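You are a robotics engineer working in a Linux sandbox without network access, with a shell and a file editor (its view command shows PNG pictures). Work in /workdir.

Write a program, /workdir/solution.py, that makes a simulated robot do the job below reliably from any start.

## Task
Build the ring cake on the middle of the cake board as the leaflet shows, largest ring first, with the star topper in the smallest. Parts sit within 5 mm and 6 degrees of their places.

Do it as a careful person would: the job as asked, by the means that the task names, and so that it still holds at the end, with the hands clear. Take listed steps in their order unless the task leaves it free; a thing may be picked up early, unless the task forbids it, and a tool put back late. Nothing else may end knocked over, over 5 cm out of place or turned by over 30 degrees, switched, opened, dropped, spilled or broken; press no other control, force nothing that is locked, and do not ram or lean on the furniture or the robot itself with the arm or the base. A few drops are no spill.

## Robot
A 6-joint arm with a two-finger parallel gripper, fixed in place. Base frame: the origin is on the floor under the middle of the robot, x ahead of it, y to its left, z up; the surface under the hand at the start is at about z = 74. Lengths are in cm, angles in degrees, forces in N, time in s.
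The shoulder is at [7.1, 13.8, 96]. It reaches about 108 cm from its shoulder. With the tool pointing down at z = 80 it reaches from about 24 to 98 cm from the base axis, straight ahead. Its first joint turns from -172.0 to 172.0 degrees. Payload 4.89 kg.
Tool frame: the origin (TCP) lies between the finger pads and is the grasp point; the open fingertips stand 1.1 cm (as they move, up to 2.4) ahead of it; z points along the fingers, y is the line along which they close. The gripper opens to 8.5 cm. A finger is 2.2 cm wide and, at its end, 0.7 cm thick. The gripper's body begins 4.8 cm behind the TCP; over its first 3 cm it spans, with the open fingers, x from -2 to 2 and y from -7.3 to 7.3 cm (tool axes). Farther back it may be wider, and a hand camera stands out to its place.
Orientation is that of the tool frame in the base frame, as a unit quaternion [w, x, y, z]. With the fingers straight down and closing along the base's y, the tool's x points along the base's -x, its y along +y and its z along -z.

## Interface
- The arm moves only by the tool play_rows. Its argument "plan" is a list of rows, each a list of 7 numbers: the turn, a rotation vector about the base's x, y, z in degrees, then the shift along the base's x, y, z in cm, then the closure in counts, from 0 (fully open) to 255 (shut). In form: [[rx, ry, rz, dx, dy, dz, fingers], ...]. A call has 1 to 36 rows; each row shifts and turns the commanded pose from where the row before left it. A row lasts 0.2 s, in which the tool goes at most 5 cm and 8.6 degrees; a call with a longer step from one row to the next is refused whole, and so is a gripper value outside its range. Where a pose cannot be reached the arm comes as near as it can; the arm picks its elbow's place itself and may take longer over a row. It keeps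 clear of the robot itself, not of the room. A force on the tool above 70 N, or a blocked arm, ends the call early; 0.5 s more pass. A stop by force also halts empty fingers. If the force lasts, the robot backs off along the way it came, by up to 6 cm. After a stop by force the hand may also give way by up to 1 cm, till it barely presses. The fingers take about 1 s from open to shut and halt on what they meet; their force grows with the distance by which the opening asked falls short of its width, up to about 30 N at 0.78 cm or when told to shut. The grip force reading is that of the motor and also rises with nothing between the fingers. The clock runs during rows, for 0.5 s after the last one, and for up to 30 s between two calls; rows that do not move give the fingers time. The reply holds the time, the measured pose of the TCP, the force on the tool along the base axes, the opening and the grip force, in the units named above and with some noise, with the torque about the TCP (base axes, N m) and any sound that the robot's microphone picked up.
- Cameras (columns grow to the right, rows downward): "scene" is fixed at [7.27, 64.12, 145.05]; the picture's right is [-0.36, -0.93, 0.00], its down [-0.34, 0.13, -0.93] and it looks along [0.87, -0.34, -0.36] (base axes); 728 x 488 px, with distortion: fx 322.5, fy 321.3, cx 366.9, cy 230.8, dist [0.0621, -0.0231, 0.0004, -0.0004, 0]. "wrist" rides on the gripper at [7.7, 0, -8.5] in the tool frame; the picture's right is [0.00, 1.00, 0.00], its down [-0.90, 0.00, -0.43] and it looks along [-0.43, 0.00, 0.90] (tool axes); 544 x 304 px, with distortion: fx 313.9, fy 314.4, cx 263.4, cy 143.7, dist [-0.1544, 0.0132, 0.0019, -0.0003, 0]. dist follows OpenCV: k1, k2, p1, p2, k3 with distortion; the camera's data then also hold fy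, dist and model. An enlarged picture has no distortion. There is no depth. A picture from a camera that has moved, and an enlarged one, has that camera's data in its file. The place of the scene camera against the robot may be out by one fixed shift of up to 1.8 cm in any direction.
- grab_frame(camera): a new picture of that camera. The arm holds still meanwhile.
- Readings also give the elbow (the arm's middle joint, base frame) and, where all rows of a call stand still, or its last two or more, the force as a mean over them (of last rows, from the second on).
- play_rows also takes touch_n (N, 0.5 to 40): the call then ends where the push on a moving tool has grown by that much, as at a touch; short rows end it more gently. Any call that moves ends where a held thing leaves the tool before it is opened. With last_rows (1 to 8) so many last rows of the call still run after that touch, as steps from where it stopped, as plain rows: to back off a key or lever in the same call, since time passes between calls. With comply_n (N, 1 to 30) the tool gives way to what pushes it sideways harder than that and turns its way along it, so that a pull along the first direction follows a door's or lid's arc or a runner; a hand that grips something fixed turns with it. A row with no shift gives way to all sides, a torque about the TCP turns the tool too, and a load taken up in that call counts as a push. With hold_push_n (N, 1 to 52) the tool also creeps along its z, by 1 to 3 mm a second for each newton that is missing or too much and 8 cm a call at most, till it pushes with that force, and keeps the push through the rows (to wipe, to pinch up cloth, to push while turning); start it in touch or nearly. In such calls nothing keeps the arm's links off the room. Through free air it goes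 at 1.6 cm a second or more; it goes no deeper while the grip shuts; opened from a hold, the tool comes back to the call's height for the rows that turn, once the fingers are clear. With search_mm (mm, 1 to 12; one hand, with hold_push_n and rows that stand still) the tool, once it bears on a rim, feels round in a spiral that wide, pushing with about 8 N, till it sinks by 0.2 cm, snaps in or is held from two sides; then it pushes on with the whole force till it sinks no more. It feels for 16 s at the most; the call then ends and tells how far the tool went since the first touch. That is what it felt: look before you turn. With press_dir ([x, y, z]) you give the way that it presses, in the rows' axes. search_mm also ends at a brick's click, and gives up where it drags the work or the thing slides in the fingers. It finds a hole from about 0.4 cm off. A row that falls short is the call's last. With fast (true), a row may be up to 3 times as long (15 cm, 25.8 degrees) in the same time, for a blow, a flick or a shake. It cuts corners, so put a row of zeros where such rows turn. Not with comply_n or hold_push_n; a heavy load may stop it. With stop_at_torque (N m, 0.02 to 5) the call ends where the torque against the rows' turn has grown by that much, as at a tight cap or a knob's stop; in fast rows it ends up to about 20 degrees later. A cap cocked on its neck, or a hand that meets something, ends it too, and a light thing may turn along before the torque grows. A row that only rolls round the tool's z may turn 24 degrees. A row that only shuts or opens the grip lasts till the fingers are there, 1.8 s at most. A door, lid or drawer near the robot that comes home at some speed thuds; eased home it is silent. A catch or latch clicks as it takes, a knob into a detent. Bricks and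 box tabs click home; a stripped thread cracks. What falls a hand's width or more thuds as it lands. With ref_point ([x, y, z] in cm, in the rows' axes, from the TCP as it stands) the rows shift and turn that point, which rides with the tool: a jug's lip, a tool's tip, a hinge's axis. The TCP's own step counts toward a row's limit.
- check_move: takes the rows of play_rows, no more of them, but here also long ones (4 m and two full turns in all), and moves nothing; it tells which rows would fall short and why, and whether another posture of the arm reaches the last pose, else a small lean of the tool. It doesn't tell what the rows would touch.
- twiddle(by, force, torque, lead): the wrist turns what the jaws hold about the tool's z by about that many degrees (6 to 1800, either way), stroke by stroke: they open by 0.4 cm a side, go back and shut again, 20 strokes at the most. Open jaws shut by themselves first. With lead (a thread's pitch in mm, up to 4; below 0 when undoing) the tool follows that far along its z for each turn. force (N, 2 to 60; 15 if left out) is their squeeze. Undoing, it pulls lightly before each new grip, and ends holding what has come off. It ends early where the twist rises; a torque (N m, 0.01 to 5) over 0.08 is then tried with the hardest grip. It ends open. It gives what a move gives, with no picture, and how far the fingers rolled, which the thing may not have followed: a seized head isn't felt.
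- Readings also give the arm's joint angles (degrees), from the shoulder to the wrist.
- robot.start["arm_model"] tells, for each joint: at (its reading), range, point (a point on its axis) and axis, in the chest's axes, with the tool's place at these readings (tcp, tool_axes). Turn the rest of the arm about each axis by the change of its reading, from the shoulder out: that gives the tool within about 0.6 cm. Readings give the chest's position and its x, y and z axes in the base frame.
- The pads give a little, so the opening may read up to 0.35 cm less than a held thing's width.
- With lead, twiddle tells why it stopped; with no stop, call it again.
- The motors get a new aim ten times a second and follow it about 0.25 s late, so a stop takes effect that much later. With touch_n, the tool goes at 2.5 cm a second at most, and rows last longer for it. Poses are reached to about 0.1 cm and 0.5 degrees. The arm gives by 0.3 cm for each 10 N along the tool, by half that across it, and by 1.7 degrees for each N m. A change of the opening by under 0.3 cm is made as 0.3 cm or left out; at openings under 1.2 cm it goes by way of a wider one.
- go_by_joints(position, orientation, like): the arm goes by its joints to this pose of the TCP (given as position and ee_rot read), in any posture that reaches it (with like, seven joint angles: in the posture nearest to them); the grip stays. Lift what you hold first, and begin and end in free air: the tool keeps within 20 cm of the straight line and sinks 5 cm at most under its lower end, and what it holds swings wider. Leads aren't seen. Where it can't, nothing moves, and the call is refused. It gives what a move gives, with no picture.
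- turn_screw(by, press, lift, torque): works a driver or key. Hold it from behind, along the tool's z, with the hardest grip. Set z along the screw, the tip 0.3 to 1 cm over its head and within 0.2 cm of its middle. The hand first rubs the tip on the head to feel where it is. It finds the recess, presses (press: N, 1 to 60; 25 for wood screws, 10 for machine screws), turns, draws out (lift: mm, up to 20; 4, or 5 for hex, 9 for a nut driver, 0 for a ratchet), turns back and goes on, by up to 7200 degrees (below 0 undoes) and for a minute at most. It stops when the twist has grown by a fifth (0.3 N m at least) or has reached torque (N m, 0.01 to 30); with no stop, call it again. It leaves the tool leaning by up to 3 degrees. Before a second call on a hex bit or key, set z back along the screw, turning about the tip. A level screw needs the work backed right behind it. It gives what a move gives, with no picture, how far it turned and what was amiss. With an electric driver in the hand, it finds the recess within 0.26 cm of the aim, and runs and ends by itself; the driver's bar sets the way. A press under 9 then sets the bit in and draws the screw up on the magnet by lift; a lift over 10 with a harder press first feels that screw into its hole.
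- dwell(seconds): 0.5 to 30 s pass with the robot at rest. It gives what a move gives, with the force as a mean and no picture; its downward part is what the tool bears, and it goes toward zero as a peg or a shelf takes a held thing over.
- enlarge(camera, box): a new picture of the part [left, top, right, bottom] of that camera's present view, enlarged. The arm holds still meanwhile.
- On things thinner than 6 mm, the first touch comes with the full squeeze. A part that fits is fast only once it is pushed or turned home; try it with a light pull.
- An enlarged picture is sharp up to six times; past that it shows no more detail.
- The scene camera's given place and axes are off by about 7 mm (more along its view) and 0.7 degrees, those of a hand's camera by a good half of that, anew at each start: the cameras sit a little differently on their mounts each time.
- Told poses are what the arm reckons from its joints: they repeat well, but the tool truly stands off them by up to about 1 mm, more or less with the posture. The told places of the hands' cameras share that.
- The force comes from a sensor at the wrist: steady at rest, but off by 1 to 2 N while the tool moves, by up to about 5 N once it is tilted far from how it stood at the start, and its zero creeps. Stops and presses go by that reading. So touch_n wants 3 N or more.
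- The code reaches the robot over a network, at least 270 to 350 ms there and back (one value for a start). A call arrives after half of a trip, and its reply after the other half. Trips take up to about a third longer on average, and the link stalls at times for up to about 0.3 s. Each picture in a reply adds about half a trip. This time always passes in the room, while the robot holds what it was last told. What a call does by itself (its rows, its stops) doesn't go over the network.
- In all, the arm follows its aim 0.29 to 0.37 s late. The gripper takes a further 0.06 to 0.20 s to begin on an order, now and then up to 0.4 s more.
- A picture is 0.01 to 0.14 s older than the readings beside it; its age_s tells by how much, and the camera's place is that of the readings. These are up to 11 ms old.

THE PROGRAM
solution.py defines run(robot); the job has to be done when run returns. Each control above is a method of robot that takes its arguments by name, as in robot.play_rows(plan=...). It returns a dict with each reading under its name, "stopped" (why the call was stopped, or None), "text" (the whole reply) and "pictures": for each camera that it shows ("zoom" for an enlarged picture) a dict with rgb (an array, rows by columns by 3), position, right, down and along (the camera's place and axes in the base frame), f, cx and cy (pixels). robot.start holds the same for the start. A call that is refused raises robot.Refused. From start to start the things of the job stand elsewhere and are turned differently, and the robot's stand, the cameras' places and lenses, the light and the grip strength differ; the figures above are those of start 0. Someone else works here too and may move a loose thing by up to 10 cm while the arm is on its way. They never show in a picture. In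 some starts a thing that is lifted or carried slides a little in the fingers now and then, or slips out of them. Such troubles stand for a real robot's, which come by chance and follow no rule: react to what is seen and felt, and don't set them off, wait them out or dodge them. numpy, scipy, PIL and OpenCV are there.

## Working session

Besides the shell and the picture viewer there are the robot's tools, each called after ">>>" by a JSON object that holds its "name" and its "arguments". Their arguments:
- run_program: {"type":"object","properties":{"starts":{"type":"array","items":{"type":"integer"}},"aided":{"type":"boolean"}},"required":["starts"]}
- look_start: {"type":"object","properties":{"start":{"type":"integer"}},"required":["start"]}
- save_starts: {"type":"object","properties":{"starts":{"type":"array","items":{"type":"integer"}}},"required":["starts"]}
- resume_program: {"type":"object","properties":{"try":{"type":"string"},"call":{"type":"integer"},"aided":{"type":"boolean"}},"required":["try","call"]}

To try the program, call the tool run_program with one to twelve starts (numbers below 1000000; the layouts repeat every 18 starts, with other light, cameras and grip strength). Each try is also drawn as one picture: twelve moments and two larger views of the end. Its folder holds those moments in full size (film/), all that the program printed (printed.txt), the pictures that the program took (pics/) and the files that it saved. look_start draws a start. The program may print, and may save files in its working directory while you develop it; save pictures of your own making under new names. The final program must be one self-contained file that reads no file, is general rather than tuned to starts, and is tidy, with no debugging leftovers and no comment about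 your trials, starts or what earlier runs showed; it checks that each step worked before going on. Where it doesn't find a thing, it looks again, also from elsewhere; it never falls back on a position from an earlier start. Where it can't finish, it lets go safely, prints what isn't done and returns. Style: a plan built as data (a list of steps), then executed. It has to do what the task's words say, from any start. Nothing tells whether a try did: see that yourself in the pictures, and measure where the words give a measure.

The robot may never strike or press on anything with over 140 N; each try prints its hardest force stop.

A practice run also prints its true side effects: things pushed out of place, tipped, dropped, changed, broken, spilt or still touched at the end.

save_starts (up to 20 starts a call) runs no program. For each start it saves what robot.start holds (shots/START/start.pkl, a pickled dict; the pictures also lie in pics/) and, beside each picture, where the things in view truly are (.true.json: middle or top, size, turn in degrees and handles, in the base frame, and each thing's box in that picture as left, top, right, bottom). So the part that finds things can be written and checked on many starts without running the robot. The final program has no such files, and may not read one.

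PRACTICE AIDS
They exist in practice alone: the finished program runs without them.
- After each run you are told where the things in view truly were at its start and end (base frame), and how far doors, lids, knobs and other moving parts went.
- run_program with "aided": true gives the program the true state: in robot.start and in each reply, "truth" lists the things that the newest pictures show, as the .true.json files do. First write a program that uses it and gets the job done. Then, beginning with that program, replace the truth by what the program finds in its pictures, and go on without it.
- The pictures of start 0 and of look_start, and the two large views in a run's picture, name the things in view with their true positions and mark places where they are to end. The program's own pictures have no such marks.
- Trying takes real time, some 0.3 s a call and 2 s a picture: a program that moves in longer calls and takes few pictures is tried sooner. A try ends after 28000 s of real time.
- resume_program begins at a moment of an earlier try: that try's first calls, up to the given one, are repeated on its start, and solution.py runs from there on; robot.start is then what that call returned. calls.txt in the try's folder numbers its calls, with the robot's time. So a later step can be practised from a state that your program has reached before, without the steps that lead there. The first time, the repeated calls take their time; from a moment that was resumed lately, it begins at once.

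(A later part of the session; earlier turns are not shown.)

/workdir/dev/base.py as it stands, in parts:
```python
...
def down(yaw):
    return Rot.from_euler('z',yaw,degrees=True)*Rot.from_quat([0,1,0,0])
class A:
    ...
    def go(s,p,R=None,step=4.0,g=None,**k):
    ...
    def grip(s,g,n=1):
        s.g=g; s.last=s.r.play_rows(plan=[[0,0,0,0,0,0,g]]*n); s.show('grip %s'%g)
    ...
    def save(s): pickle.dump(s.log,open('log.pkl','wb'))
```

```bash
cd /workdir; cut -c1-200 runs/004_start5/printed.txt; ls runs/004_start5 runs/004_start5/pics; cat > dev/mont.py <<'E'
import sys,cv2,numpy as np
out=sys.argv[1]; cols=int(sys.argv[2]); ims=[cv2.imread(f) for f in sys.argv[3:]]
for im,f in zip(ims,sys.argv[3:]): cv2.putText(im,f.split('/')[-1][:-4],(4,14),0,0.45,(0,255,255),1)
h=max(i.shape[0] for i in ims); w=max(i.shape[1] for i in ims)
ims=[cv2.copyMakeBorder(i,0,h-i.shape[0],0,w-i.shape[1],0) for i in ims]
while len(ims)%cols: ims.append(np.zeros((h,w,3),np.uint8))
cv2.imwrite(out,np.vstack([np.hstack(ims[i:i+cols]) for i in range(0,len(ims),cols)]))
E
python3 dev/mont.py pics/m.png 2 runs/004_start5/pics/00[1-6]_wrist.png
```

```text
<class 'list'> [{'name': 'cake board', 'centre': [75.0, -18.0, 74.6], 'size': [17.0, 17.0, 1.2], 'yaw': -90.0, 'tilt': 0, 'foot_top_z': [74.0, 75.2]}, {'name': 'almond ring', 'centre': [79.4, 2.8, 74.
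go [ 70 -45 100] | t 2.8 [70.08, -45.02, 99.95] [0.0, -0.001, 1.0, 0.0] F [-0.2, 0.2, -0.5] [-0.05, -0.04, -0.03] op 8.53 0.1 None []
go [ 70 -45 100] | t 4.0 [69.96, -45.05, 100.09] [0.001, -0.001, 1.0, -0.001] F [0.2, 0.6, -0.3] [-0.11, 0.04, -0.02] op 8.53 0.0 None []
go [ 55 -45  85] | t 6.2 [54.98, -44.99, 85.0] [0.001, 0.004, 1.0, 0.004] F [0.1, 0.3, -0.2] [-0.05, 0.02, -0.01] op 8.53 0.0 None []
grip 0 | t 7.4 [55.01, -44.96, 84.98] [0.0, 0.004, 1.0, 0.004] F [0.3, 0.7, -0.3] [-0.11, 0.03, 0.0] op 8.53 0.1 None ['mean force']
grip 30 | t 9.0 [55.01, -44.96, 84.98] [0.0, 0.004, 1.0, 0.004] F [0.2, 0.8, 0.0] [-0.13, 0.04, 0.0] op 7.51 0.0 None ['mean force']
grip 60 | t 10.3 [55.01, -44.96, 84.98] [0.0, 0.004, 1.0, 0.004] F [0.3, 0.8, -0.1] [-0.13, 0.04, 0.0] op 6.53 0.0 None ['mean force']
grip 90 | t 11.7 [55.01, -44.96, 84.98] [0.0, 0.004, 1.0, 0.004] F [0.4, 0.9, -0.2] [-0.14, 0.06, 0.0] op 5.51 0.1 None ['mean force']
grip 120 | t 13.1 [55.01, -44.96, 84.98] [0.0, 0.004, 1.0, 0.004] F [0.0, 0.9, 0.0] [-0.15, 0.0, -0.01] op 4.52 0.1 None ['mean force']
grip 150 | t 14.4 [55.01, -44.96, 84.98] [0.0, 0.004, 1.0, 0.004] F [0.1, 0.7, -0.3] [-0.11, 0.02, 0.0] op 3.54 0.0 None ['mean force']
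grip 180 | t 15.8 [55.01, -44.96, 84.98] [0.0, 0.004, 1.0, 0.004] F [0.5, 0.9, -0.1] [-0.14, 0.06, 0.0] op 2.52 0.1 None ['mean force']
grip 200 | t 17.2 [55.01, -44.96, 84.98] [0.0, 0.004, 1.0, 0.004] F [0.5, 0.6, -0.2] [-0.11, 0.07, -0.01] op 1.84 0.2 None ['mean force']
grip 220 | t 18.8 [55.01, -44.96, 84.98] [0.0, 0.004, 1.0, 0.004] F [0.1, 0.6, -0.2] [-0.11, 0.0, 0.0] op 1.16 0.0 None ['mean force']
grip 255 | t 20.3 [55.01, -44.96, 84.98] [0.0, 0.004, 1.0, 0.004] F [0.2, 0.7, -0.2] [-0.11, 0.02, -0.02] op 0.0 16.3 None ['mean force']
go [ 57 -48  79] | t 21.7 [57.0, -47.99, 78.98] [-0.001, 0.004, 1.0, 0.004] F [0.0, 0.4, -0.3] [-0.06, -0.01, -0.01] op 0.0 16.8 None []
grip 0 | t 24.2 [56.99, -47.97, 78.99] [0.0, 0.004, 1.0, 0.004] F [0.0, 0.9, 0.2] [-0.13, 0.0, -0.02] op 8.47 0.0 None ['mean force']
go [ 57.  -48.   74.5] | t 29.4 [56.98, -48.0, 75.21] [0.0, 0.004, 1.0, 0.003] F [0.1, 1.1, 1.1] [-0.12, 0.01, -0.01] op 8.47 0.2 stopped in row 22: the force on the tool changed by as much as was ask
go [ 57 -48  79] | t 30.6 [57.02, -48.06, 78.93] [0.0, 0.004, 1.0, 0.003] F [0.1, 0.7, -0.4] [-0.13, 0.0, -0.04] op 8.47 0.0 None []
grip 60 | t 32.2 [57.02, -48.05, 78.91] [0.0, 0.004, 1.0, 0.003] F [0.1, 0.2, -0.5] [-0.05, 0.01, -0.03] op 6.49 0.0 None ['mean force']
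go [ 57.  -48.   74.5] | t 36.7 [57.03, -48.03, 75.88] [0.0, 0.004, 1.0, 0.003] F [-0.1, 0.5, 0.5] [-0.06, 0.01, -0.03] op 6.49 0.1 stopped in row 18: the force on the tool changed by as much as was a
go [ 57 -48  79] | t 37.8 [56.96, -47.97, 78.97] [0.0, 0.004, 1.0, 0.003] F [-0.7, 0.5, -0.2] [-0.08, -0.09, -0.02] op 6.49 0.0 None []
grip 120 | t 39.4 [56.96, -47.96, 78.97] [0.0, 0.004, 1.0, 0.003] F [-0.3, 0.4, -0.3] [-0.09, -0.05, -0.02] op 4.49 0.0 None ['mean force']
go [ 57.  -48.   74.5] | t 43.6 [57.0, -48.01, 76.28] [0.0, 0.004, 1.0, 0.003] F [0.1, 0.5, 0.5] [-0.05, 0.02, -0.02] op 4.49 0.0 stopped in row 17: the force on the tool changed by as much as was ask
go [ 57 -48  79] | t 44.8 [57.08, -47.93, 78.98] [0.0, 0.004, 1.0, 0.003] F [-0.4, 0.4, 0.2] [-0.09, -0.05, -0.03] op 4.49 0.0 None []
grip 180 | t 46.5 [57.08, -47.93, 78.98] [0.0, 0.004, 1.0, 0.003] F [0.3, 0.4, -0.1] [-0.08, 0.05, -0.02] op 2.48 0.0 None ['mean force']
go [ 57.  -48.   74.5] | t 50.5 [57.03, -47.96, 76.49] [0.0, 0.004, 1.0, 0.003] F [0.0, 0.6, 0.2] [-0.09, 0.0, 0.01] op 2.48 0.2 stopped in row 16: the force on the tool changed by as much as was aske
go [ 57 -48  79] | t 51.7 [56.97, -48.03, 79.0] [0.0, 0.004, 1.0, 0.003] F [0.0, 0.5, -0.5] [-0.08, -0.01, -0.02] op 2.48 0.0 None []
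grip 220 | t 53.2 [57.0, -48.02, 79.05] [0.0, 0.004, 1.0, 0.003] F [-0.1, 0.2, -0.5] [-0.06, -0.03, -0.03] op 1.19 0.0 None ['mean force']
go [ 57.  -48.   74.5] | t 57.0 [57.0, -48.02, 76.53] [0.0, 0.004, 1.0, 0.003] F [-0.1, 0.5, 0.5] [-0.09, -0.02, 0.03] op 1.19 0.0 stopped in row 15: the force on the tool changed by as much as was as
go [ 57 -48  79] | t 58.1 [56.97, -48.02, 79.02] [0.0, 0.004, 1.0, 0.003] F [0.2, 0.1, -0.5] [-0.03, 0.03, -0.02] op 1.19 0.0 None []
grip 255 | t 59.7 [56.97, -48.03, 79.02] [0.0, 0.004, 1.0, 0.003] F [0.5, 0.4, -0.6] [-0.07, 0.08, -0.02] op 0.0 15.7 None ['mean force']
go [ 57.  -48.   74.5] | t 63.7 [56.97, -48.02, 76.47] [0.0, 0.004, 1.0, 0.003] F [0.2, 0.5, 0.3] [-0.09, 0.0, -0.01] op 0.0 15.9 stopped in row 15: the force on the tool changed by as much as was ask
go [ 57 -48  90] | t 65.5 [57.03, -47.93, 89.98] [0.0, 0.005, 1.0, 0.002] F [0.2, 0.6, -1.0] [-0.09, 0.04, 0.0] op 0.0 16.2 None []
taken ['stopped', 'text', 'taken', 'truth', 'pictures']
grip 140 | t 67.7 [57.03, -47.93, 89.98] [0.0, 0.005, 1.0, 0.002] F [0.4, 0.5, -0.9] [-0.09, 0.08, -0.02] op 3.88 0.0 None ['mean force']
go [ 63.   -31.15  82.  ] | t 69.7 [62.96, -31.09, 81.93] [-0.004, 0.0, 1.0, 0.0] F [-0.1, 0.3, -0.3] [-0.05, -0.04, 0.0] op 3.88 0.0 None []
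go [ 63.   -31.15  76.7 ] | t 72.3 [63.02, -31.2, 76.79] [-0.002, -0.004, 1.0, -0.003] F [-0.1, 0.3, 0.1] [-0.07, 0.0, -0.01] op 3.88 0.1 None []
grip 170 | t 74.4 [63.02, -31.19, 76.78] [-0.002, -0.004, 1.0, -0.003] F [0.0, 0.7, 0.3] [-0.13, 0.01, 0.0] op 2.79 0.0 None ['mean force']
grip 180 | t 75.8 [63.02, -31.2, 76.79] [-0.002, -0.004, 1.0, -0.003] F [0.0, 0.3, 0.3] [-0.08, 0.01, -0.01] op 2.48 0.1 None ['mean force']
grip 190 | t 77.3 [63.02, -31.19, 76.79] [-0.002, -0.004, 1.0, -0.003] F [0.0, 0.6, 0.2] [-0.12, 0.02, -0.01] op 2.21 0.0 None ['mean force']
grip 200 | t 78.6 [63.02, -31.2, 76.79] [-0.002, -0.004, 1.0, -0.003] F [0.2, 0.4, 0.2] [-0.09, 0.01, -0.01] op 1.9 1.8 None ['mean force']
grip 210 | t 80.3 [63.02, -31.2, 76.79] [-0.002, -0.004, 1.0, -0.003] F [-0.1, 0.5, 0.3] [-0.1, 0.0, -0.01] op 1.84 6.6 None ['mean force']
grip 220 | t 81.8 [63.02, -31.2, 76.79] [-0.002, -0.003, 1.0, -0.003] F [0.2, 0.4, 0.4] [-0.1, 0.05, -0.01] op 1.84 11.2 None ['mean force']
go [ 63.   -31.15  82.  ] | t 84.5 [63.01, -31.12, 81.99] [-0.002, -0.003, 1.0, -0.002] F [-0.2, 0.4, -1.0] [-0.04, -0.02, -0.02] op 1.84 10.9 None []
[{'name': 'cake board', 'centre': [75.0, -18.0, 74.6], 'size': [17.0, 17.0, 1.2], 'yaw': -90.0, 'tilt': 0, 'foot_top_z': [74.0, 75.2]}, {'name': 'almond ring', 'centre': [79.4, 2.8, 74.7], 'size': [13
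go [ 63.   -31.15  76.7 ] | t 87.1 [63.03, -31.15, 76.79] [-0.002, -0.003, 1.0, -0.003] F [-0.7, 1.3, 2.0] [-0.08, 0.02, 0.0] op 1.84 11.4 None []
grip 150 | t 88.8 [63.06, -31.15, 76.71] [-0.002, -0.003, 1.0, -0.002] F [0.4, 0.3, -0.3] [-0.05, 0.06, -0.01] op 3.47 0.1 None ['mean force']
go [ 63.   -31.15  90.  ] | t 91.2 [63.03, -31.14, 90.08] [-0.001, -0.003, 1.0, -0.002] F [0.2, 0.4, -0.6] [-0.09, 0.03, 0.0] op 3.47 0.1 None []
[{'name': 'cake board', 'centre': [75.0, -18.0, 74.6], 'size': [17.0, 17.0, 1.2], 'yaw': -90.0, 'tilt': 0, 'foot_top_z': [74.0, 75.2]}, {'name': 'almond ring', 'centre': [79.4, 2.8, 74.7], 'size': [13
runs/004_start5:
calls.txt
film
film.png
log.pkl
pics
printed.txt
solution.py

runs/004_start5/pics:
000_scene.json
000_scene.png
000_wrist.json
000_wrist.png
043_wrist.json
043_wrist.png
047_wrist.json
047_wrist.png
049_wrist.json
049_wrist.png
058_wrist.json
058_wrist.png
060_wrist.json
060_wrist.png
065_wrist.json
065_wrist.png[ WARN:0@0.010] global loadsave.cpp:275 findDecoder imread_('runs/004_start5/pics/00[1-6]_wrist.png'): can't open/read file: check file path/integrity
Traceback (most recent call last):
  File "/workdir/dev/mont.py", line 4, in <module>
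    h=max(i.shape[0] for i in ims); w=max(i.shape[1] for i in ims)
  File "/workdir/dev/mont.py", line 4, in <genexpr>
    h=max(i.shape[0] for i in ims); w=max(i.shape[1] for i in ims)
          ^^^^^^^
AttributeError: 'NoneType' object has no attribute 'shape'
```

View /workdir/pics/m.png

```text
The path /workdir/pics/m.png does not exist. Please provide a valid path.
```

```bash
cd /workdir; python3 dev/mont.py pics/m.png 2 runs/004_start5/pics/0[4-6]*_wrist.png; python3 -c "
import pickle
L=pickle.load(open('runs/004_start5/log.pkl','rb'))
for t,r,l in L:
    p=r['pictures']['wrist']; print(l['position'],l['ee_rot'],p['position'],p['right'],p['along'])
    print([x for x in r['truth'] if x.get('size',[0])[0]==10.6])
print(L[0][2]['text'])
"; grep stopped runs/004_start5/printed.txt | head -1
```

```text
[57.03, -47.93, 89.98] [0.0, 0.005, 1.0, 0.002] [ 49.31 -47.86  98.43] [0.0084 0.9999 0.0059] [ 0.4303  0.0017 -0.9027]
[{'name': 'almond ring', 'centre': [63.0, -35.5, 74.7], 'size': [10.6, 10.6, 1.5], 'yaw': 62.0, 'tilt': 0, 'foot_top_z': [74.0, 75.5]}]
[62.96, -31.09, 81.93] [-0.004, 0.0, 1.0, 0.0] [ 55.29 -31.1   90.46] [-0.0028  1.     -0.001 ] [ 4.258e-01  3.000e-04 -9.048e-01]
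[{'name': 'almond ring', 'centre': [63.0, -35.5, 74.7], 'size': [10.6, 10.6, 1.5], 'yaw': 62.0, 'tilt': 0, 'foot_top_z': [74.0, 75.5]}]
[63.02, -31.2, 76.79] [-0.002, -0.004, 1.0, -0.003] [ 55.32 -31.14  85.25] [-0.0066  1.     -0.0049] [ 0.4278 -0.0016 -0.9038]
[{'name': 'almond ring', 'centre': [63.0, -35.5, 74.7], 'size': [10.6, 10.6, 1.5], 'yaw': 62.0, 'tilt': 0, 'foot_top_z': [74.0, 75.5]}]
[63.02, -31.2, 76.79] [-0.002, -0.003, 1.0, -0.003] [ 55.32 -31.14  85.26] [-0.0062  1.     -0.0054] [ 0.428  -0.0022 -0.9038]
[{'name': 'almond ring', 'centre': [62.9, -35.5, 74.7], 'size': [10.6, 10.6, 1.5], 'yaw': 61.0, 'tilt': 0, 'foot_top_z': [74.0, 75.5]}]
[63.01, -31.12, 81.99] [-0.002, -0.003, 1.0, -0.002] [ 55.33 -31.08  90.5 ] [-0.0062  1.     -0.0043] [ 0.4277 -0.0012 -0.9039]
[{'name': 'almond ring', 'centre': [63.0, -35.4, 79.9], 'size': [10.6, 10.6, 1.5], 'yaw': 61.0, 'tilt': 0, 'foot_top_z': [79.2, 80.7]}]
[63.03, -31.14, 90.08] [-0.001, -0.003, 1.0, -0.002] [ 55.32 -31.08  98.51] [-0.006   1.     -0.0054] [ 0.4281 -0.0023 -0.9037]
[{'name': 'almond ring', 'centre': [63.0, -35.5, 74.7], 'size': [10.6, 10.6, 1.5], 'yaw': 61.0, 'tilt': 0, 'foot_top_z': [74.0, 75.5]}]
clock: 65.5
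position: [57.03, -47.93, 89.98]
ee_rot: [0.0, 0.005, 1.0, 0.002]
ft_force: [0.2, 0.6, -1.0]
wrist_torque: [-0.09, 0.04, 0.0]
opening: 0.0
grasp_force: 16.2
joint angles: [-54.3, 33.6, 0.0, 82.3, 115.7, 89.8, -53.8]
elbow: [20.31, -18.7, 131.41]
joints allow a turn about the tool's z of: [230.0, -120.0]
chest position: [0.0, 0.01, 96.0]
chest axes: [[1.0, 0.0, 0.0], [0.0, 1.0, 0.0], [0.0, 0.0, 1.0]]
go [ 57.  -48.   74.5] | t 29.4 [56.98, -48.0, 75.21] [0.0, 0.004, 1.0, 0.003] F [0.1, 1.1, 1.1] [-0.12, 0.01, -0.01] op 8.47 0.2 stopped in row 22: the force on the tool changed by as much as was asked; the commanded pose now lies on the row's line, as far along as the tool got ['stopped in row 22']
```

View /workdir/pics/m.png

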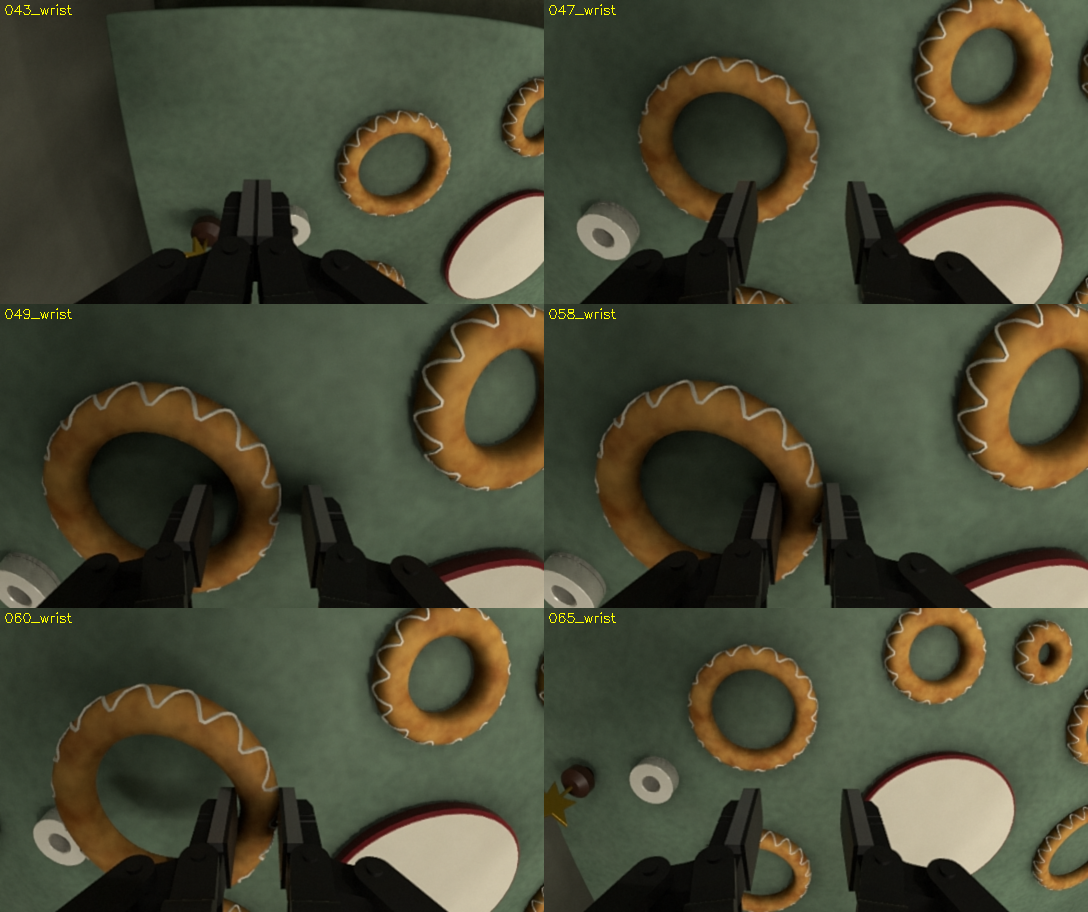

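```bash
cd /workdir; cat dev/base.py > solution.py; cat >> solution.py <<'E'
def tip(w): return 1.2+np.sqrt(5.715**2-(w/2-0.49)**2)-np.sqrt(5.715**2-3.76**2)-0.08*(8.5-w)/6.6
def cnt(w): return float(np.clip(255*(1-w/8.53),0,255))
def run(robot):
    a=A(robot)
    K={}
    def upd(r):
        for t in r['truth']:
            if t['name']=='almond ring': K[t['size'][0] if t['tilt']<1 else min(K,key=lambda k: abs(k-max(t['size'])) if not isinstance(k,str) else 99)]=t
            else: K[t['name']]=t
    upd(robot.start)
    def pic(tag,cam='wrist',box=None):
        r=a.pic(cam,box,tag); upd(r); return r
    def zoom(tag,P,rad):
        c=a.log[-1][1]['pictures']; c=c.get('wrist') or c.get('scene')
        d=np.array(P)-c['position']; z=d@c['along']; u=c['cx']+c['f']*(d@c['right'])/z; v=c['cy']+c['f']*(d@c['down'])/z; h=c['f']*rad/z
        box=[max(0,u-h*1.78),max(0,v-h),min(544,u+h*1.78),min(304,v+h)]
        return pic(tag,'wrist',[int(b) for b in box])
    B=np.array(K['cake board']['centre'][:2]); base=K['cake board']['yaw']+90
    def rel(x,y,z,yaw=0):
        c,s=np.cos(np.radians(base)),np.sin(np.radians(base))
        return [B[0]+c*x-s*y,B[1]+s*x+c*y,z],down(base+yaw)
    for v in [(-18,0,108,0),(-18,-18,108,0),(-18,18,108,0),(0,0,98,80),(0,0,98,-80),(-5,0,90,0)]:
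        a.go(*rel(*v)); pic('survey')
    z=75.2
    for i,D in enumerate([13.2,11.9,10.6,9.3,8.0,6.7,5.4]):
        wall=D>7.5
        yaw=base
        off=down(yaw).apply([0,1,0])[:2]*(D/2-0.95)*(1 if i%2 else -1) if wall else np.zeros(2)
        wd=1.9 if wall else D
        op=(3.6 if D>8.5 else 3.2) if wall else min(8.5,D+1.6)
        for k in range(3):
            C=np.array(K[D]['centre'][:2])
            a.go([*a.p[:2],max(z+6,84)],g=cnt(op))
            a.go([*(C+off),max(z+6,84)],down(yaw))
            a.go([*(C+off),81]); pic('pre%d'%i)
            if np.linalg.norm(C-K[D]['centre'][:2])<0.2: break
            print('MOVED',D,C,K[D])
        h=tip(wd)+0.3
        a.go([*(C+off),74+h],step=1,touch_n=4); pic('at%d'%i)
        a.grip(255 if i==3 else cnt(wd-0.35),2)
        a.go([*(C+off),74+h+3],step=1); pic('lift%d'%i); print('T',K[D])
        a.go([*(C+off),z+h+2],step=2)
        B=np.array(K['cake board']['centre'][:2])
        a.go([*(B+off),z+h+2],step=2); pic('over%d'%i); print('T',K[D])
        e=B-np.array(K[D]['centre'][:2])
        a.go([*(a.p[:2]+e),z+h+0.5],step=1); pic('low%d'%i)
        a.go([*a.p[:2],z+h-0.3],step=0.1,touch_n=3)
        a.grip(cnt(wd+0.8)); pic('rel%d'%i)
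        a.go([*a.p[:2],z+h+4],step=1);
        z+=1.5
        a.go([B[0]+6,B[1],z+6],g=0); pic('top%d'%i); zoom('topz%d'%i,[*B,z],D/2+1.5); print('T',K[D])
        a.go([B[0]-8,B[1],z+4]); pic('side%d'%i)
    T=K['star topper']; C=np.array(T['centre'][:2]); ty=(T['yaw']-base+90+30)%180-90-30+base
    a.go([*a.p[:2],95])
    for y in (ty+60 if ty<base-20 else ty-60,ty):
        a.go([*C,95],down(y)); a.go([*C,88]); pic('topper'); zoom('topperz',[*C,78],5.5)
    T=K['star topper']; C=np.array(T['centre'][:2]); print('T',T)
    a.go([*C,88],g=cnt(3)); a.go([*C,81.5],step=1,touch_n=3); pic('tat')
    for w in (2,1.2,0.0): a.grip(cnt(w),2)
    pic('tgrip'); a.go([*C,86],step=1); pic('tlift'); zoom('tliftz',[*C,81],3.5); print('T',K['star topper'])
    a.go([*C,96],step=2); a.go([*B,96],down(base-90),step=2); pic('tover'); print('T',K['star topper'])
    e=np.array(K[5.4]['centre'][:2])-K['star topper']['centre'][:2]
    a.go([*(a.p[:2]+e),94],step=1); pic('tlow'); pic('tlows','scene')
    a.go([*a.p[:2],90],step=0.1,touch_n=3); pic('tin'); print('T',K['star topper'])
    a.grip(cnt(3),2); a.go([*a.p[:2],100],step=1); pic('tdone'); print('T',K['star topper'])
    a.go(*rel(-14,0,98)); a.go([*a.p[:2],92]); pic('final'); zoom('finalz',[*B,85],10)
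    a.save()
E
```

```text
(no output)
```

>>> {"name": "run_program", "arguments": {"starts": [5], "aided": true}}

```text
start 5: the program ran to its end; ended at 318 s after 208 calls; force stops 0; side effects: none; picture: runs/005_start5/film.png
truly, at the start (base frame, cm): cake board middle [75.0, -18.0, 74.6], turned -90.0 degrees; almond ring middle [79.4, 2.8, 74.7], turned -8.0 degrees; almond ring middle [81.2, -36.4, 74.7], turned 40.0 degrees; almond ring middle [63.0, -35.5, 74.7], turned 62.0 degrees; almond ring middle [63.0, -1.5, 74.7], turned 93.0 degrees; almond ring middle [58.0, -21.0, 74.7], turned 124.0 degrees; almond ring middle [59.2, 9.2, 74.7], turned 136.0 degrees; almond ring middle [57.2, -11.2, 74.7], turned -167.0 degrees; star topper middle [69.3, -53.0, 78.0], turned 38.0 degrees
truly, at the end (base frame, cm): cake board middle [75.0, -18.0, 74.6], turned -90.0 degrees; almond ring middle [74.9, 6.6, 74.7], turned -8.0 degrees; almond ring middle [81.2, -36.1, 74.7], turned 40.0 degrees; almond ring middle [75.1, -18.1, 75.9], turned 63.0 degrees; almond ring middle [75.1, -17.6, 77.4], turned 93.0 degrees; almond ring middle [75.1, -18.2, 78.9], turned 125.0 degrees; almond ring middle [75.1, -18.0, 80.4], turned 135.0 degrees; almond ring middle [75.1, -18.1, 81.9], turned -166.0 degrees; star topper middle [75.0, -18.1, 85.5], turned -90.0 degrees; topper rest middle [69.5, -45.2, 74.8], turned 0.0 degrees; leaflet middle [103.1, -28.3, 87.3], turned -84.0 degrees
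truly, parts that move: brown carton right bottom flap turns from 90 (shut) to 0 (open) degrees: -0 at the start, -0 to -0 on the way, -0 at the end; brown carton back wall turns from 90 (shut) to 0 (open) degrees: 178 at the start, 178 to 178 on the way, 178 at the end; brown carton back top flap turns from 90 (shut) to 0 (open) degrees: 0 at the start, 0 to 0 on the way, 0 at the end; brown carton back bottom flap turns from 90 (shut) to 0 (open) degrees: 0 at the start, 0 to 0 on the way, 0 at the end; brown carton right top flap turns from 90 (shut) to 0 (open) degrees: -0 at the start, -0 to -0 on the way, -0 at the end
p 2.96 0.1 None []
go [ 69.3 -53.   81.5] | t 277.4 [69.33, -53.01, 81.5] [-0.001, -0.326, 0.945, -0.002] F [0.6, 0.8, -0.2] [-0.12, 0.07, -0.01] op 2.96 0.1 None []
grip 195.21101992966 | t 279.6 [69.34, -53.01, 81.53] [-0.001, -0.326, 0.945, -0.002] F [0.6, 1.2, -0.1] [-0.18, 0.06, -0.01] op 1.97 0.1 None ['mean force']
grip 219.12661195779603 | t 281.2 [69.34, -53.01, 81.53] [-0.001, -0.326, 0.945, -0.002] F [0.4, 0.7, -0.2] [-0.12, 0.04, 0.0] op 1.16 0.0 None ['mean force']
grip 255.0 | t 283.0 [69.34, -53.01, 81.52] [-0.001, -0.326, 0.945, -0.002] F [0.5, 0.9, -0.1] [-0.16, 0.05, -0.01] op 0.41 17.0 None ['mean force']
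go [ 69.3 -53.   86. ] | t 285.4 [69.31, -52.99, 86.03] [-0.001, -0.326, 0.945, -0.002] F [0.3, 0.8, -1.2] [-0.13, 0.04, -0.02] op 0.41 16.4 None []
T {'name': 'star topper', 'centre': [69.3, -52.9, 82.5], 'size': [4.6, 3.2, 8.0], 'yaw': 38.0, 'tilt': 0, 'foot_top_z': [78.5, 86.5]}
go [ 69.3 -53.   96. ] | t 288.4 [69.34, -53.0, 95.95] [-0.001, -0.326, 0.945, 0.001] F [0.6, 0.9, -0.8] [-0.14, 0.09, -0.02] op 0.41 16.9 None []
go [ 75. -18.  96.] | t 293.0 [74.86, -18.1, 95.99] [-0.001, 0.706, 0.708, -0.001] F [0.1, 0.6, -0.7] [-0.1, 0.0, 0.01] op 0.41 15.8 None []
T {'name': 'star topper', 'centre': [74.8, -18.2, 92.4], 'size': [4.6, 3.2, 8.0], 'yaw': -90.0, 'tilt': 0, 'foot_top_z': [88.4, 96.5]}
go [ 75.16 -18.    94.  ] | t 295.1 [75.2, -18.05, 93.97] [-0.001, 0.706, 0.708, -0.001] F [0.3, 0.7, -0.6] [-0.1, 0.05, -0.02] op 0.41 16.1 None []
go [ 75.2  -18.05  90.  ] | t 306.1 [75.17, -18.04, 89.99] [-0.001, 0.706, 0.708, -0.001] F [0.5, 1.0, -0.4] [-0.17, 0.06, 0.01] op 0.41 16.8 None []
T {'name': 'star topper', 'centre': [75.1, -18.1, 86.5], 'size': [4.6, 3.2, 8.0], 'yaw': -90.0, 'tilt': 0, 'foot_top_z': [82.4, 90.5]}
grip 165.31652989449003 | t 308.7 [75.17, -18.04, 89.99] [-0.001, 0.706, 0.708, -0.001] F [0.3, 0.9, -0.6] [-0.13, 0.03, 0.0] op 2.99 0.0 None ['mean force']
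go [ 75.17 -18.04 100.  ] | t 311.8 [75.19, -18.02, 99.98] [-0.001, 0.706, 0.708, -0.001] F [0.5, 1.0, -1.0] [-0.14, 0.08, -0.02] op 2.99 0.0 None []
T {'name': 'star topper', 'centre': [75.0, -18.1, 85.5], 'size': [4.6, 3.2, 8.0], 'yaw': -90.0, 'tilt': 0, 'foot_top_z': [81.5, 89.5]}
go [ 61. -18.  98.] | t 315.7 [60.98, -17.96, 97.95] [0.0, -0.002, 1.0, -0.002] F [0.5, 1.4, -0.4] [-0.23, 0.07, 0.0] op 2.99 0.1 None []
go [ 60.98 -17.96  92.  ] | t 317.1 [61.01, -17.98, 91.99] [-0.001, -0.001, 1.0, -0.002] F [0.2, 0.7, -0.2] [-0.11, 0.03, 0.0] op 2.99 0.1 None []
```

```bash
cd /workdir; sed -n 7,48p runs/005_start5/printed.txt | cut -c1-190 | sed 's/\[[-0-9., ]*\] op/op/'
```

```text
go [ 70.09 -17.95  84.  ] | t 24.4 [70.08, -18.01, 84.0] [-0.001, -0.002, 1.0, 0.001] F [-0.1, 0.3, -0.6] op 3.6 0.1 None []
go [79.4  -2.85 84.  ] | t 27.3 [79.41, -2.88, 84.07] [0.001, 0.003, 1.0, -0.002] F [-0.2, 0.1, -0.6] op 3.6 0.0 None []
go [79.4  -2.85 81.  ] | t 28.6 [79.43, -2.91, 80.92] [0.001, 0.002, 1.0, -0.002] F [-0.7, 0.5, 0.1] op 3.6 0.1 None []
go [79.4  -2.85 76.81] | t 31.7 [79.33, -2.83, 76.84] [0.0, 0.002, 1.0, -0.002] F [0.0, 0.4, 0.2] op 3.6 0.0 None []
grip 208.66354044548655 | t 34.1 [79.34, -2.83, 76.85] [0.001, 0.002, 1.0, -0.002] F [0.3, 0.7, 0.1] op 1.77 2.4 None ['mean force']
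go [79.4  -2.85 79.81] | t 35.7 [79.4, -2.9, 79.83] [0.001, 0.002, 1.0, -0.002] F [0.0, 0.3, -0.3] op 1.6 0.0 stopped in row 3: the held thing left the tool; the command
T {'name': 'almond ring', 'centre': [79.4, 2.6, 74.7], 'size': [13.2, 13.2, 1.5], 'yaw': -9.0, 'tilt': 0, 'foot_top_z': [74.0, 75.5]}
go [79.4  -2.85 80.01] | t 38.2 [79.39, -2.74, 80.01] [0.001, 0.002, 1.0, -0.002] F [0.2, 0.2, -0.1] op 1.6 0.1 None []
go [ 75.   -23.65  80.01] | t 41.4 [74.98, -23.72, 80.0] [0.001, 0.002, 1.0, -0.002] F [-0.1, 0.8, -0.3] op 1.6 0.0 None []
T {'name': 'almond ring', 'centre': [79.4, 2.6, 74.7], 'size': [13.2, 13.2, 1.5], 'yaw': -9.0, 'tilt': 0, 'foot_top_z': [74.0, 75.5]}
go [ 70.58 -44.32  78.51] | t 47.3 [70.53, -44.36, 78.4] [0.0, 0.002, 1.0, -0.002] F [0.2, 0.5, -0.3] op 1.6 0.1 None []
go [ 70.53 -44.36  77.71] | t 50.0 [70.54, -44.34, 78.11] [0.0, 0.002, 1.0, -0.003] F [-0.1, 0.3, 0.6] op 1.6 0.0 stopped in row 7: the force on the tool changed by as 
grip 174.28487690504102 | t 51.4 [70.54, -44.34, 78.1] [0.0, 0.002, 1.0, -0.003] F [-0.1, 0.2, 0.3] op 2.69 0.0 None ['mean force']
go [ 70.54 -44.34  82.01] | t 53.6 [70.53, -44.33, 82.05] [0.0, 0.002, 1.0, -0.003] F [0.0, 0.3, -0.5] op 2.69 0.1 None []
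go [ 81.  -18.   82.7] | t 56.4 [81.05, -17.99, 82.65] [0.001, 0.003, 1.0, -0.003] F [-0.2, 0.2, 0.0] op 8.53 0.0 None []
T {'name': 'almond ring', 'centre': [79.4, 2.6, 74.7], 'size': [13.2, 13.2, 1.5], 'yaw': -9.0, 'tilt': 0, 'foot_top_z': [74.0, 75.5]}
go [ 67.  -18.   80.7] | t 59.3 [66.97, -18.01, 80.73] [0.003, 0.003, 1.0, -0.003] F [0.2, 0.2, -0.2] op 8.53 0.0 None []
go [ 66.97 -18.01  84.  ] | t 61.7 [67.04, -18.05, 83.99] [0.001, 0.003, 1.0, 0.0] F [-0.2, 0.7, -0.8] op 3.57 0.1 None []
go [ 81.2 -31.4  84. ] | t 63.7 [81.17, -31.45, 84.01] [-0.001, -0.002, 1.0, -0.002] F [0.1, 0.0, -0.2] op 3.57 0.2 None []
go [ 81.2 -31.4  81. ] | t 64.8 [81.2, -31.41, 80.98] [0.0, -0.002, 1.0, -0.003] F [-0.1, 0.2, 0.0] op 3.57 0.0 None []
go [ 81.2  -31.4   76.81] | t 68.0 [81.16, -31.36, 76.84] [0.001, -0.002, 1.0, -0.003] F [0.0, 0.1, -0.1] op 3.57 0.0 None []
grip 208.66354044548655 | t 70.3 [81.16, -31.36, 76.86] [0.001, -0.002, 1.0, -0.003] F [-0.1, 0.5, 0.2] op 1.77 3.4 None ['mean force']
go [ 81.2  -31.4   79.81] | t 72.0 [81.19, -31.4, 79.79] [0.001, -0.002, 1.0, -0.003] F [0.3, 0.6, -0.4] op 1.56 0.0 stopped in row 3: the held thing left the tool; the 
T {'name': 'almond ring', 'centre': [81.2, -36.1, 74.7], 'size': [11.9, 11.9, 1.5], 'yaw': 40.0, 'tilt': 0, 'foot_top_z': [74.0, 75.5]}
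go [ 81.2  -31.4   81.51] | t 73.7 [81.19, -31.37, 81.5] [0.001, -0.002, 1.0, -0.003] F [0.5, 0.8, -0.5] op 1.56 0.1 None []
go [ 75.   -13.    81.51] | t 76.6 [75.02, -12.99, 81.53] [0.001, -0.002, 1.0, -0.003] F [0.5, 0.7, -0.2] op 1.56 0.0 None []
T {'name': 'almond ring', 'centre': [81.2, -36.1, 74.7], 'size': [11.9, 11.9, 1.5], 'yaw': 40.0, 'tilt': 0, 'foot_top_z': [74.0, 75.5]}
go [68.82  5.11 80.01] | t 82.1 [68.77, 5.23, 79.92] [0.001, -0.002, 1.0, -0.003] F [0.5, 0.0, -0.3] op 1.56 0.1 None []
go [68.77  5.23 79.21] | t 85.2 [68.8, 5.2, 79.16] [0.001, -0.002, 1.0, -0.002] F [0.2, 0.1, 0.1] op 1.56 0.0 None []
grip 174.28487690504102 | t 86.8 [68.8, 5.2, 79.17] [0.001, -0.002, 1.0, -0.003] F [0.3, 0.4, 0.1] op 2.69 0.1 None ['mean force']
go [68.8   5.2  83.51] | t 89.3 [68.77, 5.21, 83.53] [0.001, -0.002, 1.0, -0.003] F [0.6, -0.1, -0.3] op 2.69 0.0 None []
go [ 81.  -18.   84.2] | t 92.6 [81.0, -18.02, 84.28] [0.0, -0.002, 1.0, -0.002] F [0.4, 0.6, -0.3] op 8.53 0.0 None []
T {'name': 'almond ring', 'centre': [81.2, -36.1, 74.7], 'size': [11.9, 11.9, 1.5], 'yaw': 40.0, 'tilt': 0, 'foot_top_z': [74.0, 75.5]}
go [ 67.  -18.   82.2] | t 95.5 [67.04, -18.0, 82.24] [0.0, -0.002, 1.0, -0.003] F [0.3, 0.3, -0.3] op 8.53 0.1 None []
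go [ 67.04 -18.    84.2 ] | t 98.7 [67.06, -17.98, 84.1] [0.0, -0.002, 1.0, -0.003] F [-0.1, 0.4, -0.8] op 3.57 0.0 None []
go [ 63.   -39.85  84.2 ] | t 100.9 [62.92, -39.95, 84.26] [0.001, 0.002, 1.0, 0.0] F [0.0, 0.3, -0.2] op 3.57 0.1 None []
go [ 63.   -39.85  81.  ] | t 102.1 [63.09, -39.83, 80.93] [0.0, 0.002, 1.0, -0.001] F [-0.4, 0.4, -0.5] op 3.57 0.0 None []
go [ 63.   -39.85  76.81] | t 105.2 [63.0, -39.83, 76.9] [0.0, 0.002, 1.0, -0.001] F [0.0, -0.1, 0.4] op 3.57 0.0 None []
grip 208.66354044548655 | t 108.2 [63.01, -39.83, 76.93] [0.001, 0.002, 1.0, -0.001] F [0.1, 0.1, 0.1] op 1.84 5.0 None ['mean force']
go [ 63.   -39.85  79.81] | t 109.7 [62.99, -39.83, 79.77] [0.001, 0.002, 1.0, -0.001] F [0.0, 0.3, -1.2] op 1.84 5.4 None []
T {'name': 'almond ring', 'centre': [63.0, -35.5, 77.6], 'size': [10.6, 10.6, 1.5], 'yaw': 62.0, 'tilt': 0, 'foot_top_z': [76.8, 78.3]}
go [ 63.   -39.85  83.01] | t 111.6 [63.01, -39.87, 83.02] [0.001, 0.002, 1.0, -0.001] F [-0.3, 0.5, -1.2] op 1.84 5.0 None []
```

View /workdir/runs/005_start5/film.png

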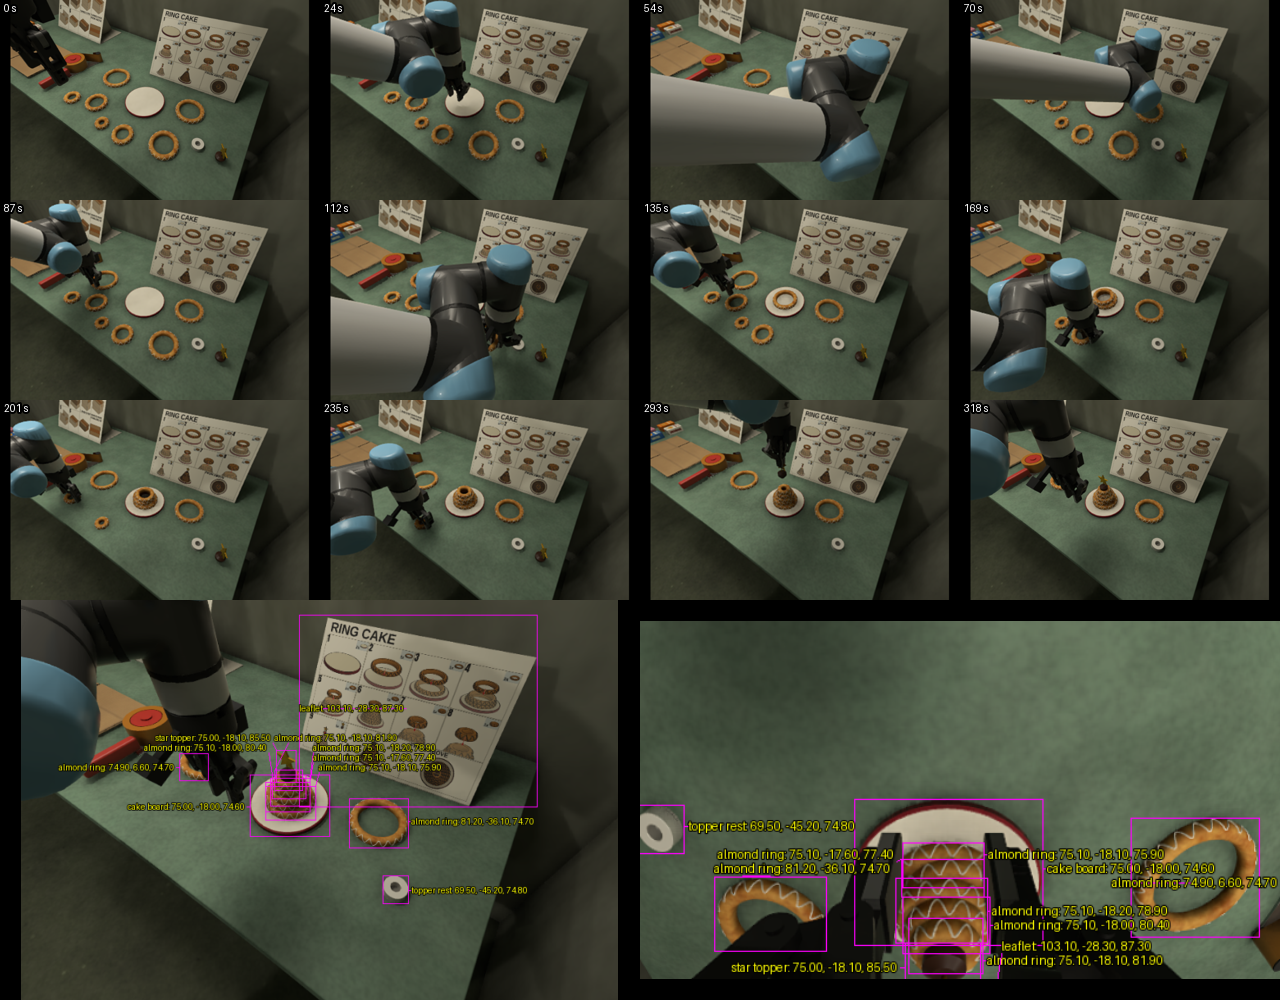

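```bash
cd /workdir; grep -E "^grip|^T|stopped" runs/005_start5/printed.txt | sed -n 12,50p | cut -c1-170 | sed -E 's/\| t ([0-9.]+) (\[[^]]*\]) \[[^]]*\]/\1 \2/; s/.name.: .almond ring., //; s/(grip [0-9]+)\.[0-9]*/\1/; s/None.*//; s/.size.: \[([0-9.]+)[^]]*\]/\1/'; python3 -c "
import pickle,cv2
L=pickle.load(open('runs/005_start5/log.pkl','rb'))
import os; os.makedirs('pics/r5',exist_ok=True)
prev=None
for t,r,l in L:
    p=list(r['pictures'].values())[0]; cv2.imwrite(f'pics/r5/{t}.png',p['rgb'][...,::-1])
    x=[x['centre'] for x in r['truth'] if x.get('size',[0])[0]==13.2]
    if x and x!=prev: print(t,l['clock'],l['position'],x); prev=x
"; cd pics/r5; python3 ../../dev/mont.py ../m.png 3 pre3.png lift3.png over3.png rel3.png top3.png topz3.png side3.png lift5.png low5.png top5.png topz5.png side5.png  low6.png top6.png topz6.png
```

```text
grip 174 86.8 [68.8, 5.2, 79.17] F [0.3, 0.4, 0.1] [-0.06, 0.04, -0.02] op 2.69 0.1 
T {'centre': [81.2, -36.1, 74.7], 11.9, 'yaw': 40.0, 'tilt': 0, 'foot_top_z': [74.0, 75.5]}
grip 208 108.2 [63.01, -39.83, 76.93] F [0.1, 0.1, 0.1] [-0.04, -0.02, 0.0] op 1.84 5.0 
T {'centre': [63.0, -35.5, 77.6], 10.6, 'yaw': 62.0, 'tilt': 0, 'foot_top_z': [76.8, 78.3]}
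T {'centre': [74.9, -18.1, 80.8], 10.6, 'yaw': 62.0, 'tilt': 0, 'foot_top_z': [80.0, 81.6]}
grip 174 121.6 [75.11, -22.27, 80.8] F [-0.1, 0.3, -0.2] [-0.06, -0.03, -0.01] op 2.72 0.1 
T {'centre': [75.1, -18.1, 75.9], 10.6, 'yaw': 62.0, 'tilt': 0, 'foot_top_z': [75.2, 76.7]}
grip 255 140.3 [63.0, 2.24, 76.82] F [0.1, 0.8, 0.0] [-0.13, 0.03, -0.01] op 1.8 19.9 
T {'centre': [62.9, -1.4, 77.7], 9.3, 'yaw': 92.0, 'tilt': 0, 'foot_top_z': [76.9, 78.5]}
T {'centre': [74.9, -18.0, 82.3], 9.3, 'yaw': 92.0, 'tilt': 0, 'foot_top_z': [81.5, 83.1]}
grip 174 153.7 [75.11, -14.3, 82.2] F [0.1, 0.8, 0.2] [-0.12, 0.03, -0.01] op 2.69 0.0 
T {'centre': [75.1, -17.6, 77.4], 9.3, 'yaw': 93.0, 'tilt': 0, 'foot_top_z': [76.7, 78.2]}
grip 208 171.3 [57.98, -23.97, 76.83] F [0.0, 1.0, -0.2] [-0.15, 0.0, -0.01] op 1.9 6.9 
T {'centre': [57.9, -21.0, 77.8], 8.0, 'yaw': 125.0, 'tilt': 0, 'foot_top_z': [77.0, 78.5]}
T {'centre': [75.0, -18.0, 83.9], 8.0, 'yaw': 125.0, 'tilt': 0, 'foot_top_z': [83.1, 84.6]}
grip 174 184.5 [75.1, -21.03, 83.64] F [-0.2, 0.8, -0.4] [-0.12, -0.04, -0.02] op 2.69 0.1 
T {'centre': [75.1, -18.2, 78.9], 8.0, 'yaw': 125.0, 'tilt': 0, 'foot_top_z': [78.2, 79.7]}
grip 65 203.1 [59.15, 9.14, 76.19] F [0.2, 0.7, -0.3] [-0.1, 0.03, 0.01] op 6.39 1.5 
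T {'centre': [59.2, 9.3, 77.7], 6.7, 'yaw': 136.0, 'tilt': 0, 'foot_top_z': [76.9, 78.4]}
T {'centre': [74.9, -18.0, 85.3], 6.7, 'yaw': 136.0, 'tilt': 0, 'foot_top_z': [84.6, 86.1]}
grip 30 217.9 [75.09, -18.03, 84.53] F [0.0, 0.7, -0.3] [-0.11, 0.01, -0.01] op 7.48 0.1 
T {'centre': [75.1, -18.0, 80.4], 6.7, 'yaw': 135.0, 'tilt': 0, 'foot_top_z': [79.7, 81.2]}
grip 104 237.5 [57.22, -11.26, 76.48] F [0.3, 1.0, 0.0] [-0.13, 0.05, 0.0] op 5.13 1.8 
T {'centre': [57.1, -11.2, 77.7], 5.4, 'yaw': -167.0, 'tilt': 0, 'foot_top_z': [76.9, 78.4]}
T {'centre': [74.9, -18.0, 86.8], 5.4, 'yaw': -167.0, 'tilt': 0, 'foot_top_z': [86.1, 87.6]}
grip 69 251.4 [75.08, -18.03, 86.38] F [0.3, 1.0, -0.4] [-0.15, 0.02, 0.0] op 6.19 0.0 
T {'centre': [75.1, -18.1, 81.9], 5.4, 'yaw': -166.0, 'tilt': 0, 'foot_top_z': [81.2, 82.7]}
T {'name': 'star topper', 'centre': [69.3, -53.0, 78.0], 4.6, 'yaw': 38.0, 'tilt': 0, 'foot_top_z': [74.0, 82.0]}
grip 195 279.6 [69.34, -53.01, 81.53] F [0.6, 1.2, -0.1] [-0.18, 0.06, -0.01] op 1.97 0.1 
grip 219 281.2 [69.34, -53.01, 81.53] F [0.4, 0.7, -0.2] [-0.12, 0.04, 0.0] op 1.16 0.0 
grip 255 283.0 [69.34, -53.01, 81.52] F [0.5, 0.9, -0.1] [-0.16, 0.05, -0.01] op 0.41 17.0 
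T {'name': 'star topper', 'centre': [69.3, -52.9, 82.5], 4.6, 'yaw': 38.0, 'tilt': 0, 'foot_top_z': [78.5, 86.5]}
T {'name': 'star topper', 'centre': [74.8, -18.2, 92.4], 4.6, 'yaw': -90.0, 'tilt': 0, 'foot_top_z': [88.4, 96.5]}
T {'name': 'star topper', 'centre': [75.1, -18.1, 86.5], 4.6, 'yaw': -90.0, 'tilt': 0, 'foot_top_z': [82.4, 90.5]}
grip 165 308.7 [75.17, -18.04, 89.99] F [0.3, 0.9, -0.6] [-0.13, 0.03, 0.0] op 2.99 0.0 
T {'name': 'star topper', 'centre': [75.0, -18.1, 85.5], 4.6, 'yaw': -90.0, 'tilt': 0, 'foot_top_z': [81.5, 89.5]}
survey 1.2 [57.09, -18.04, 107.97] [[79.4, 2.8, 74.7]]
lift0 35.7 [79.4, -2.9, 79.83] [[79.4, 2.6, 74.7]]
low1 82.1 [68.77, 5.23, 79.92] [[74.9, 6.6, 74.7]]
```

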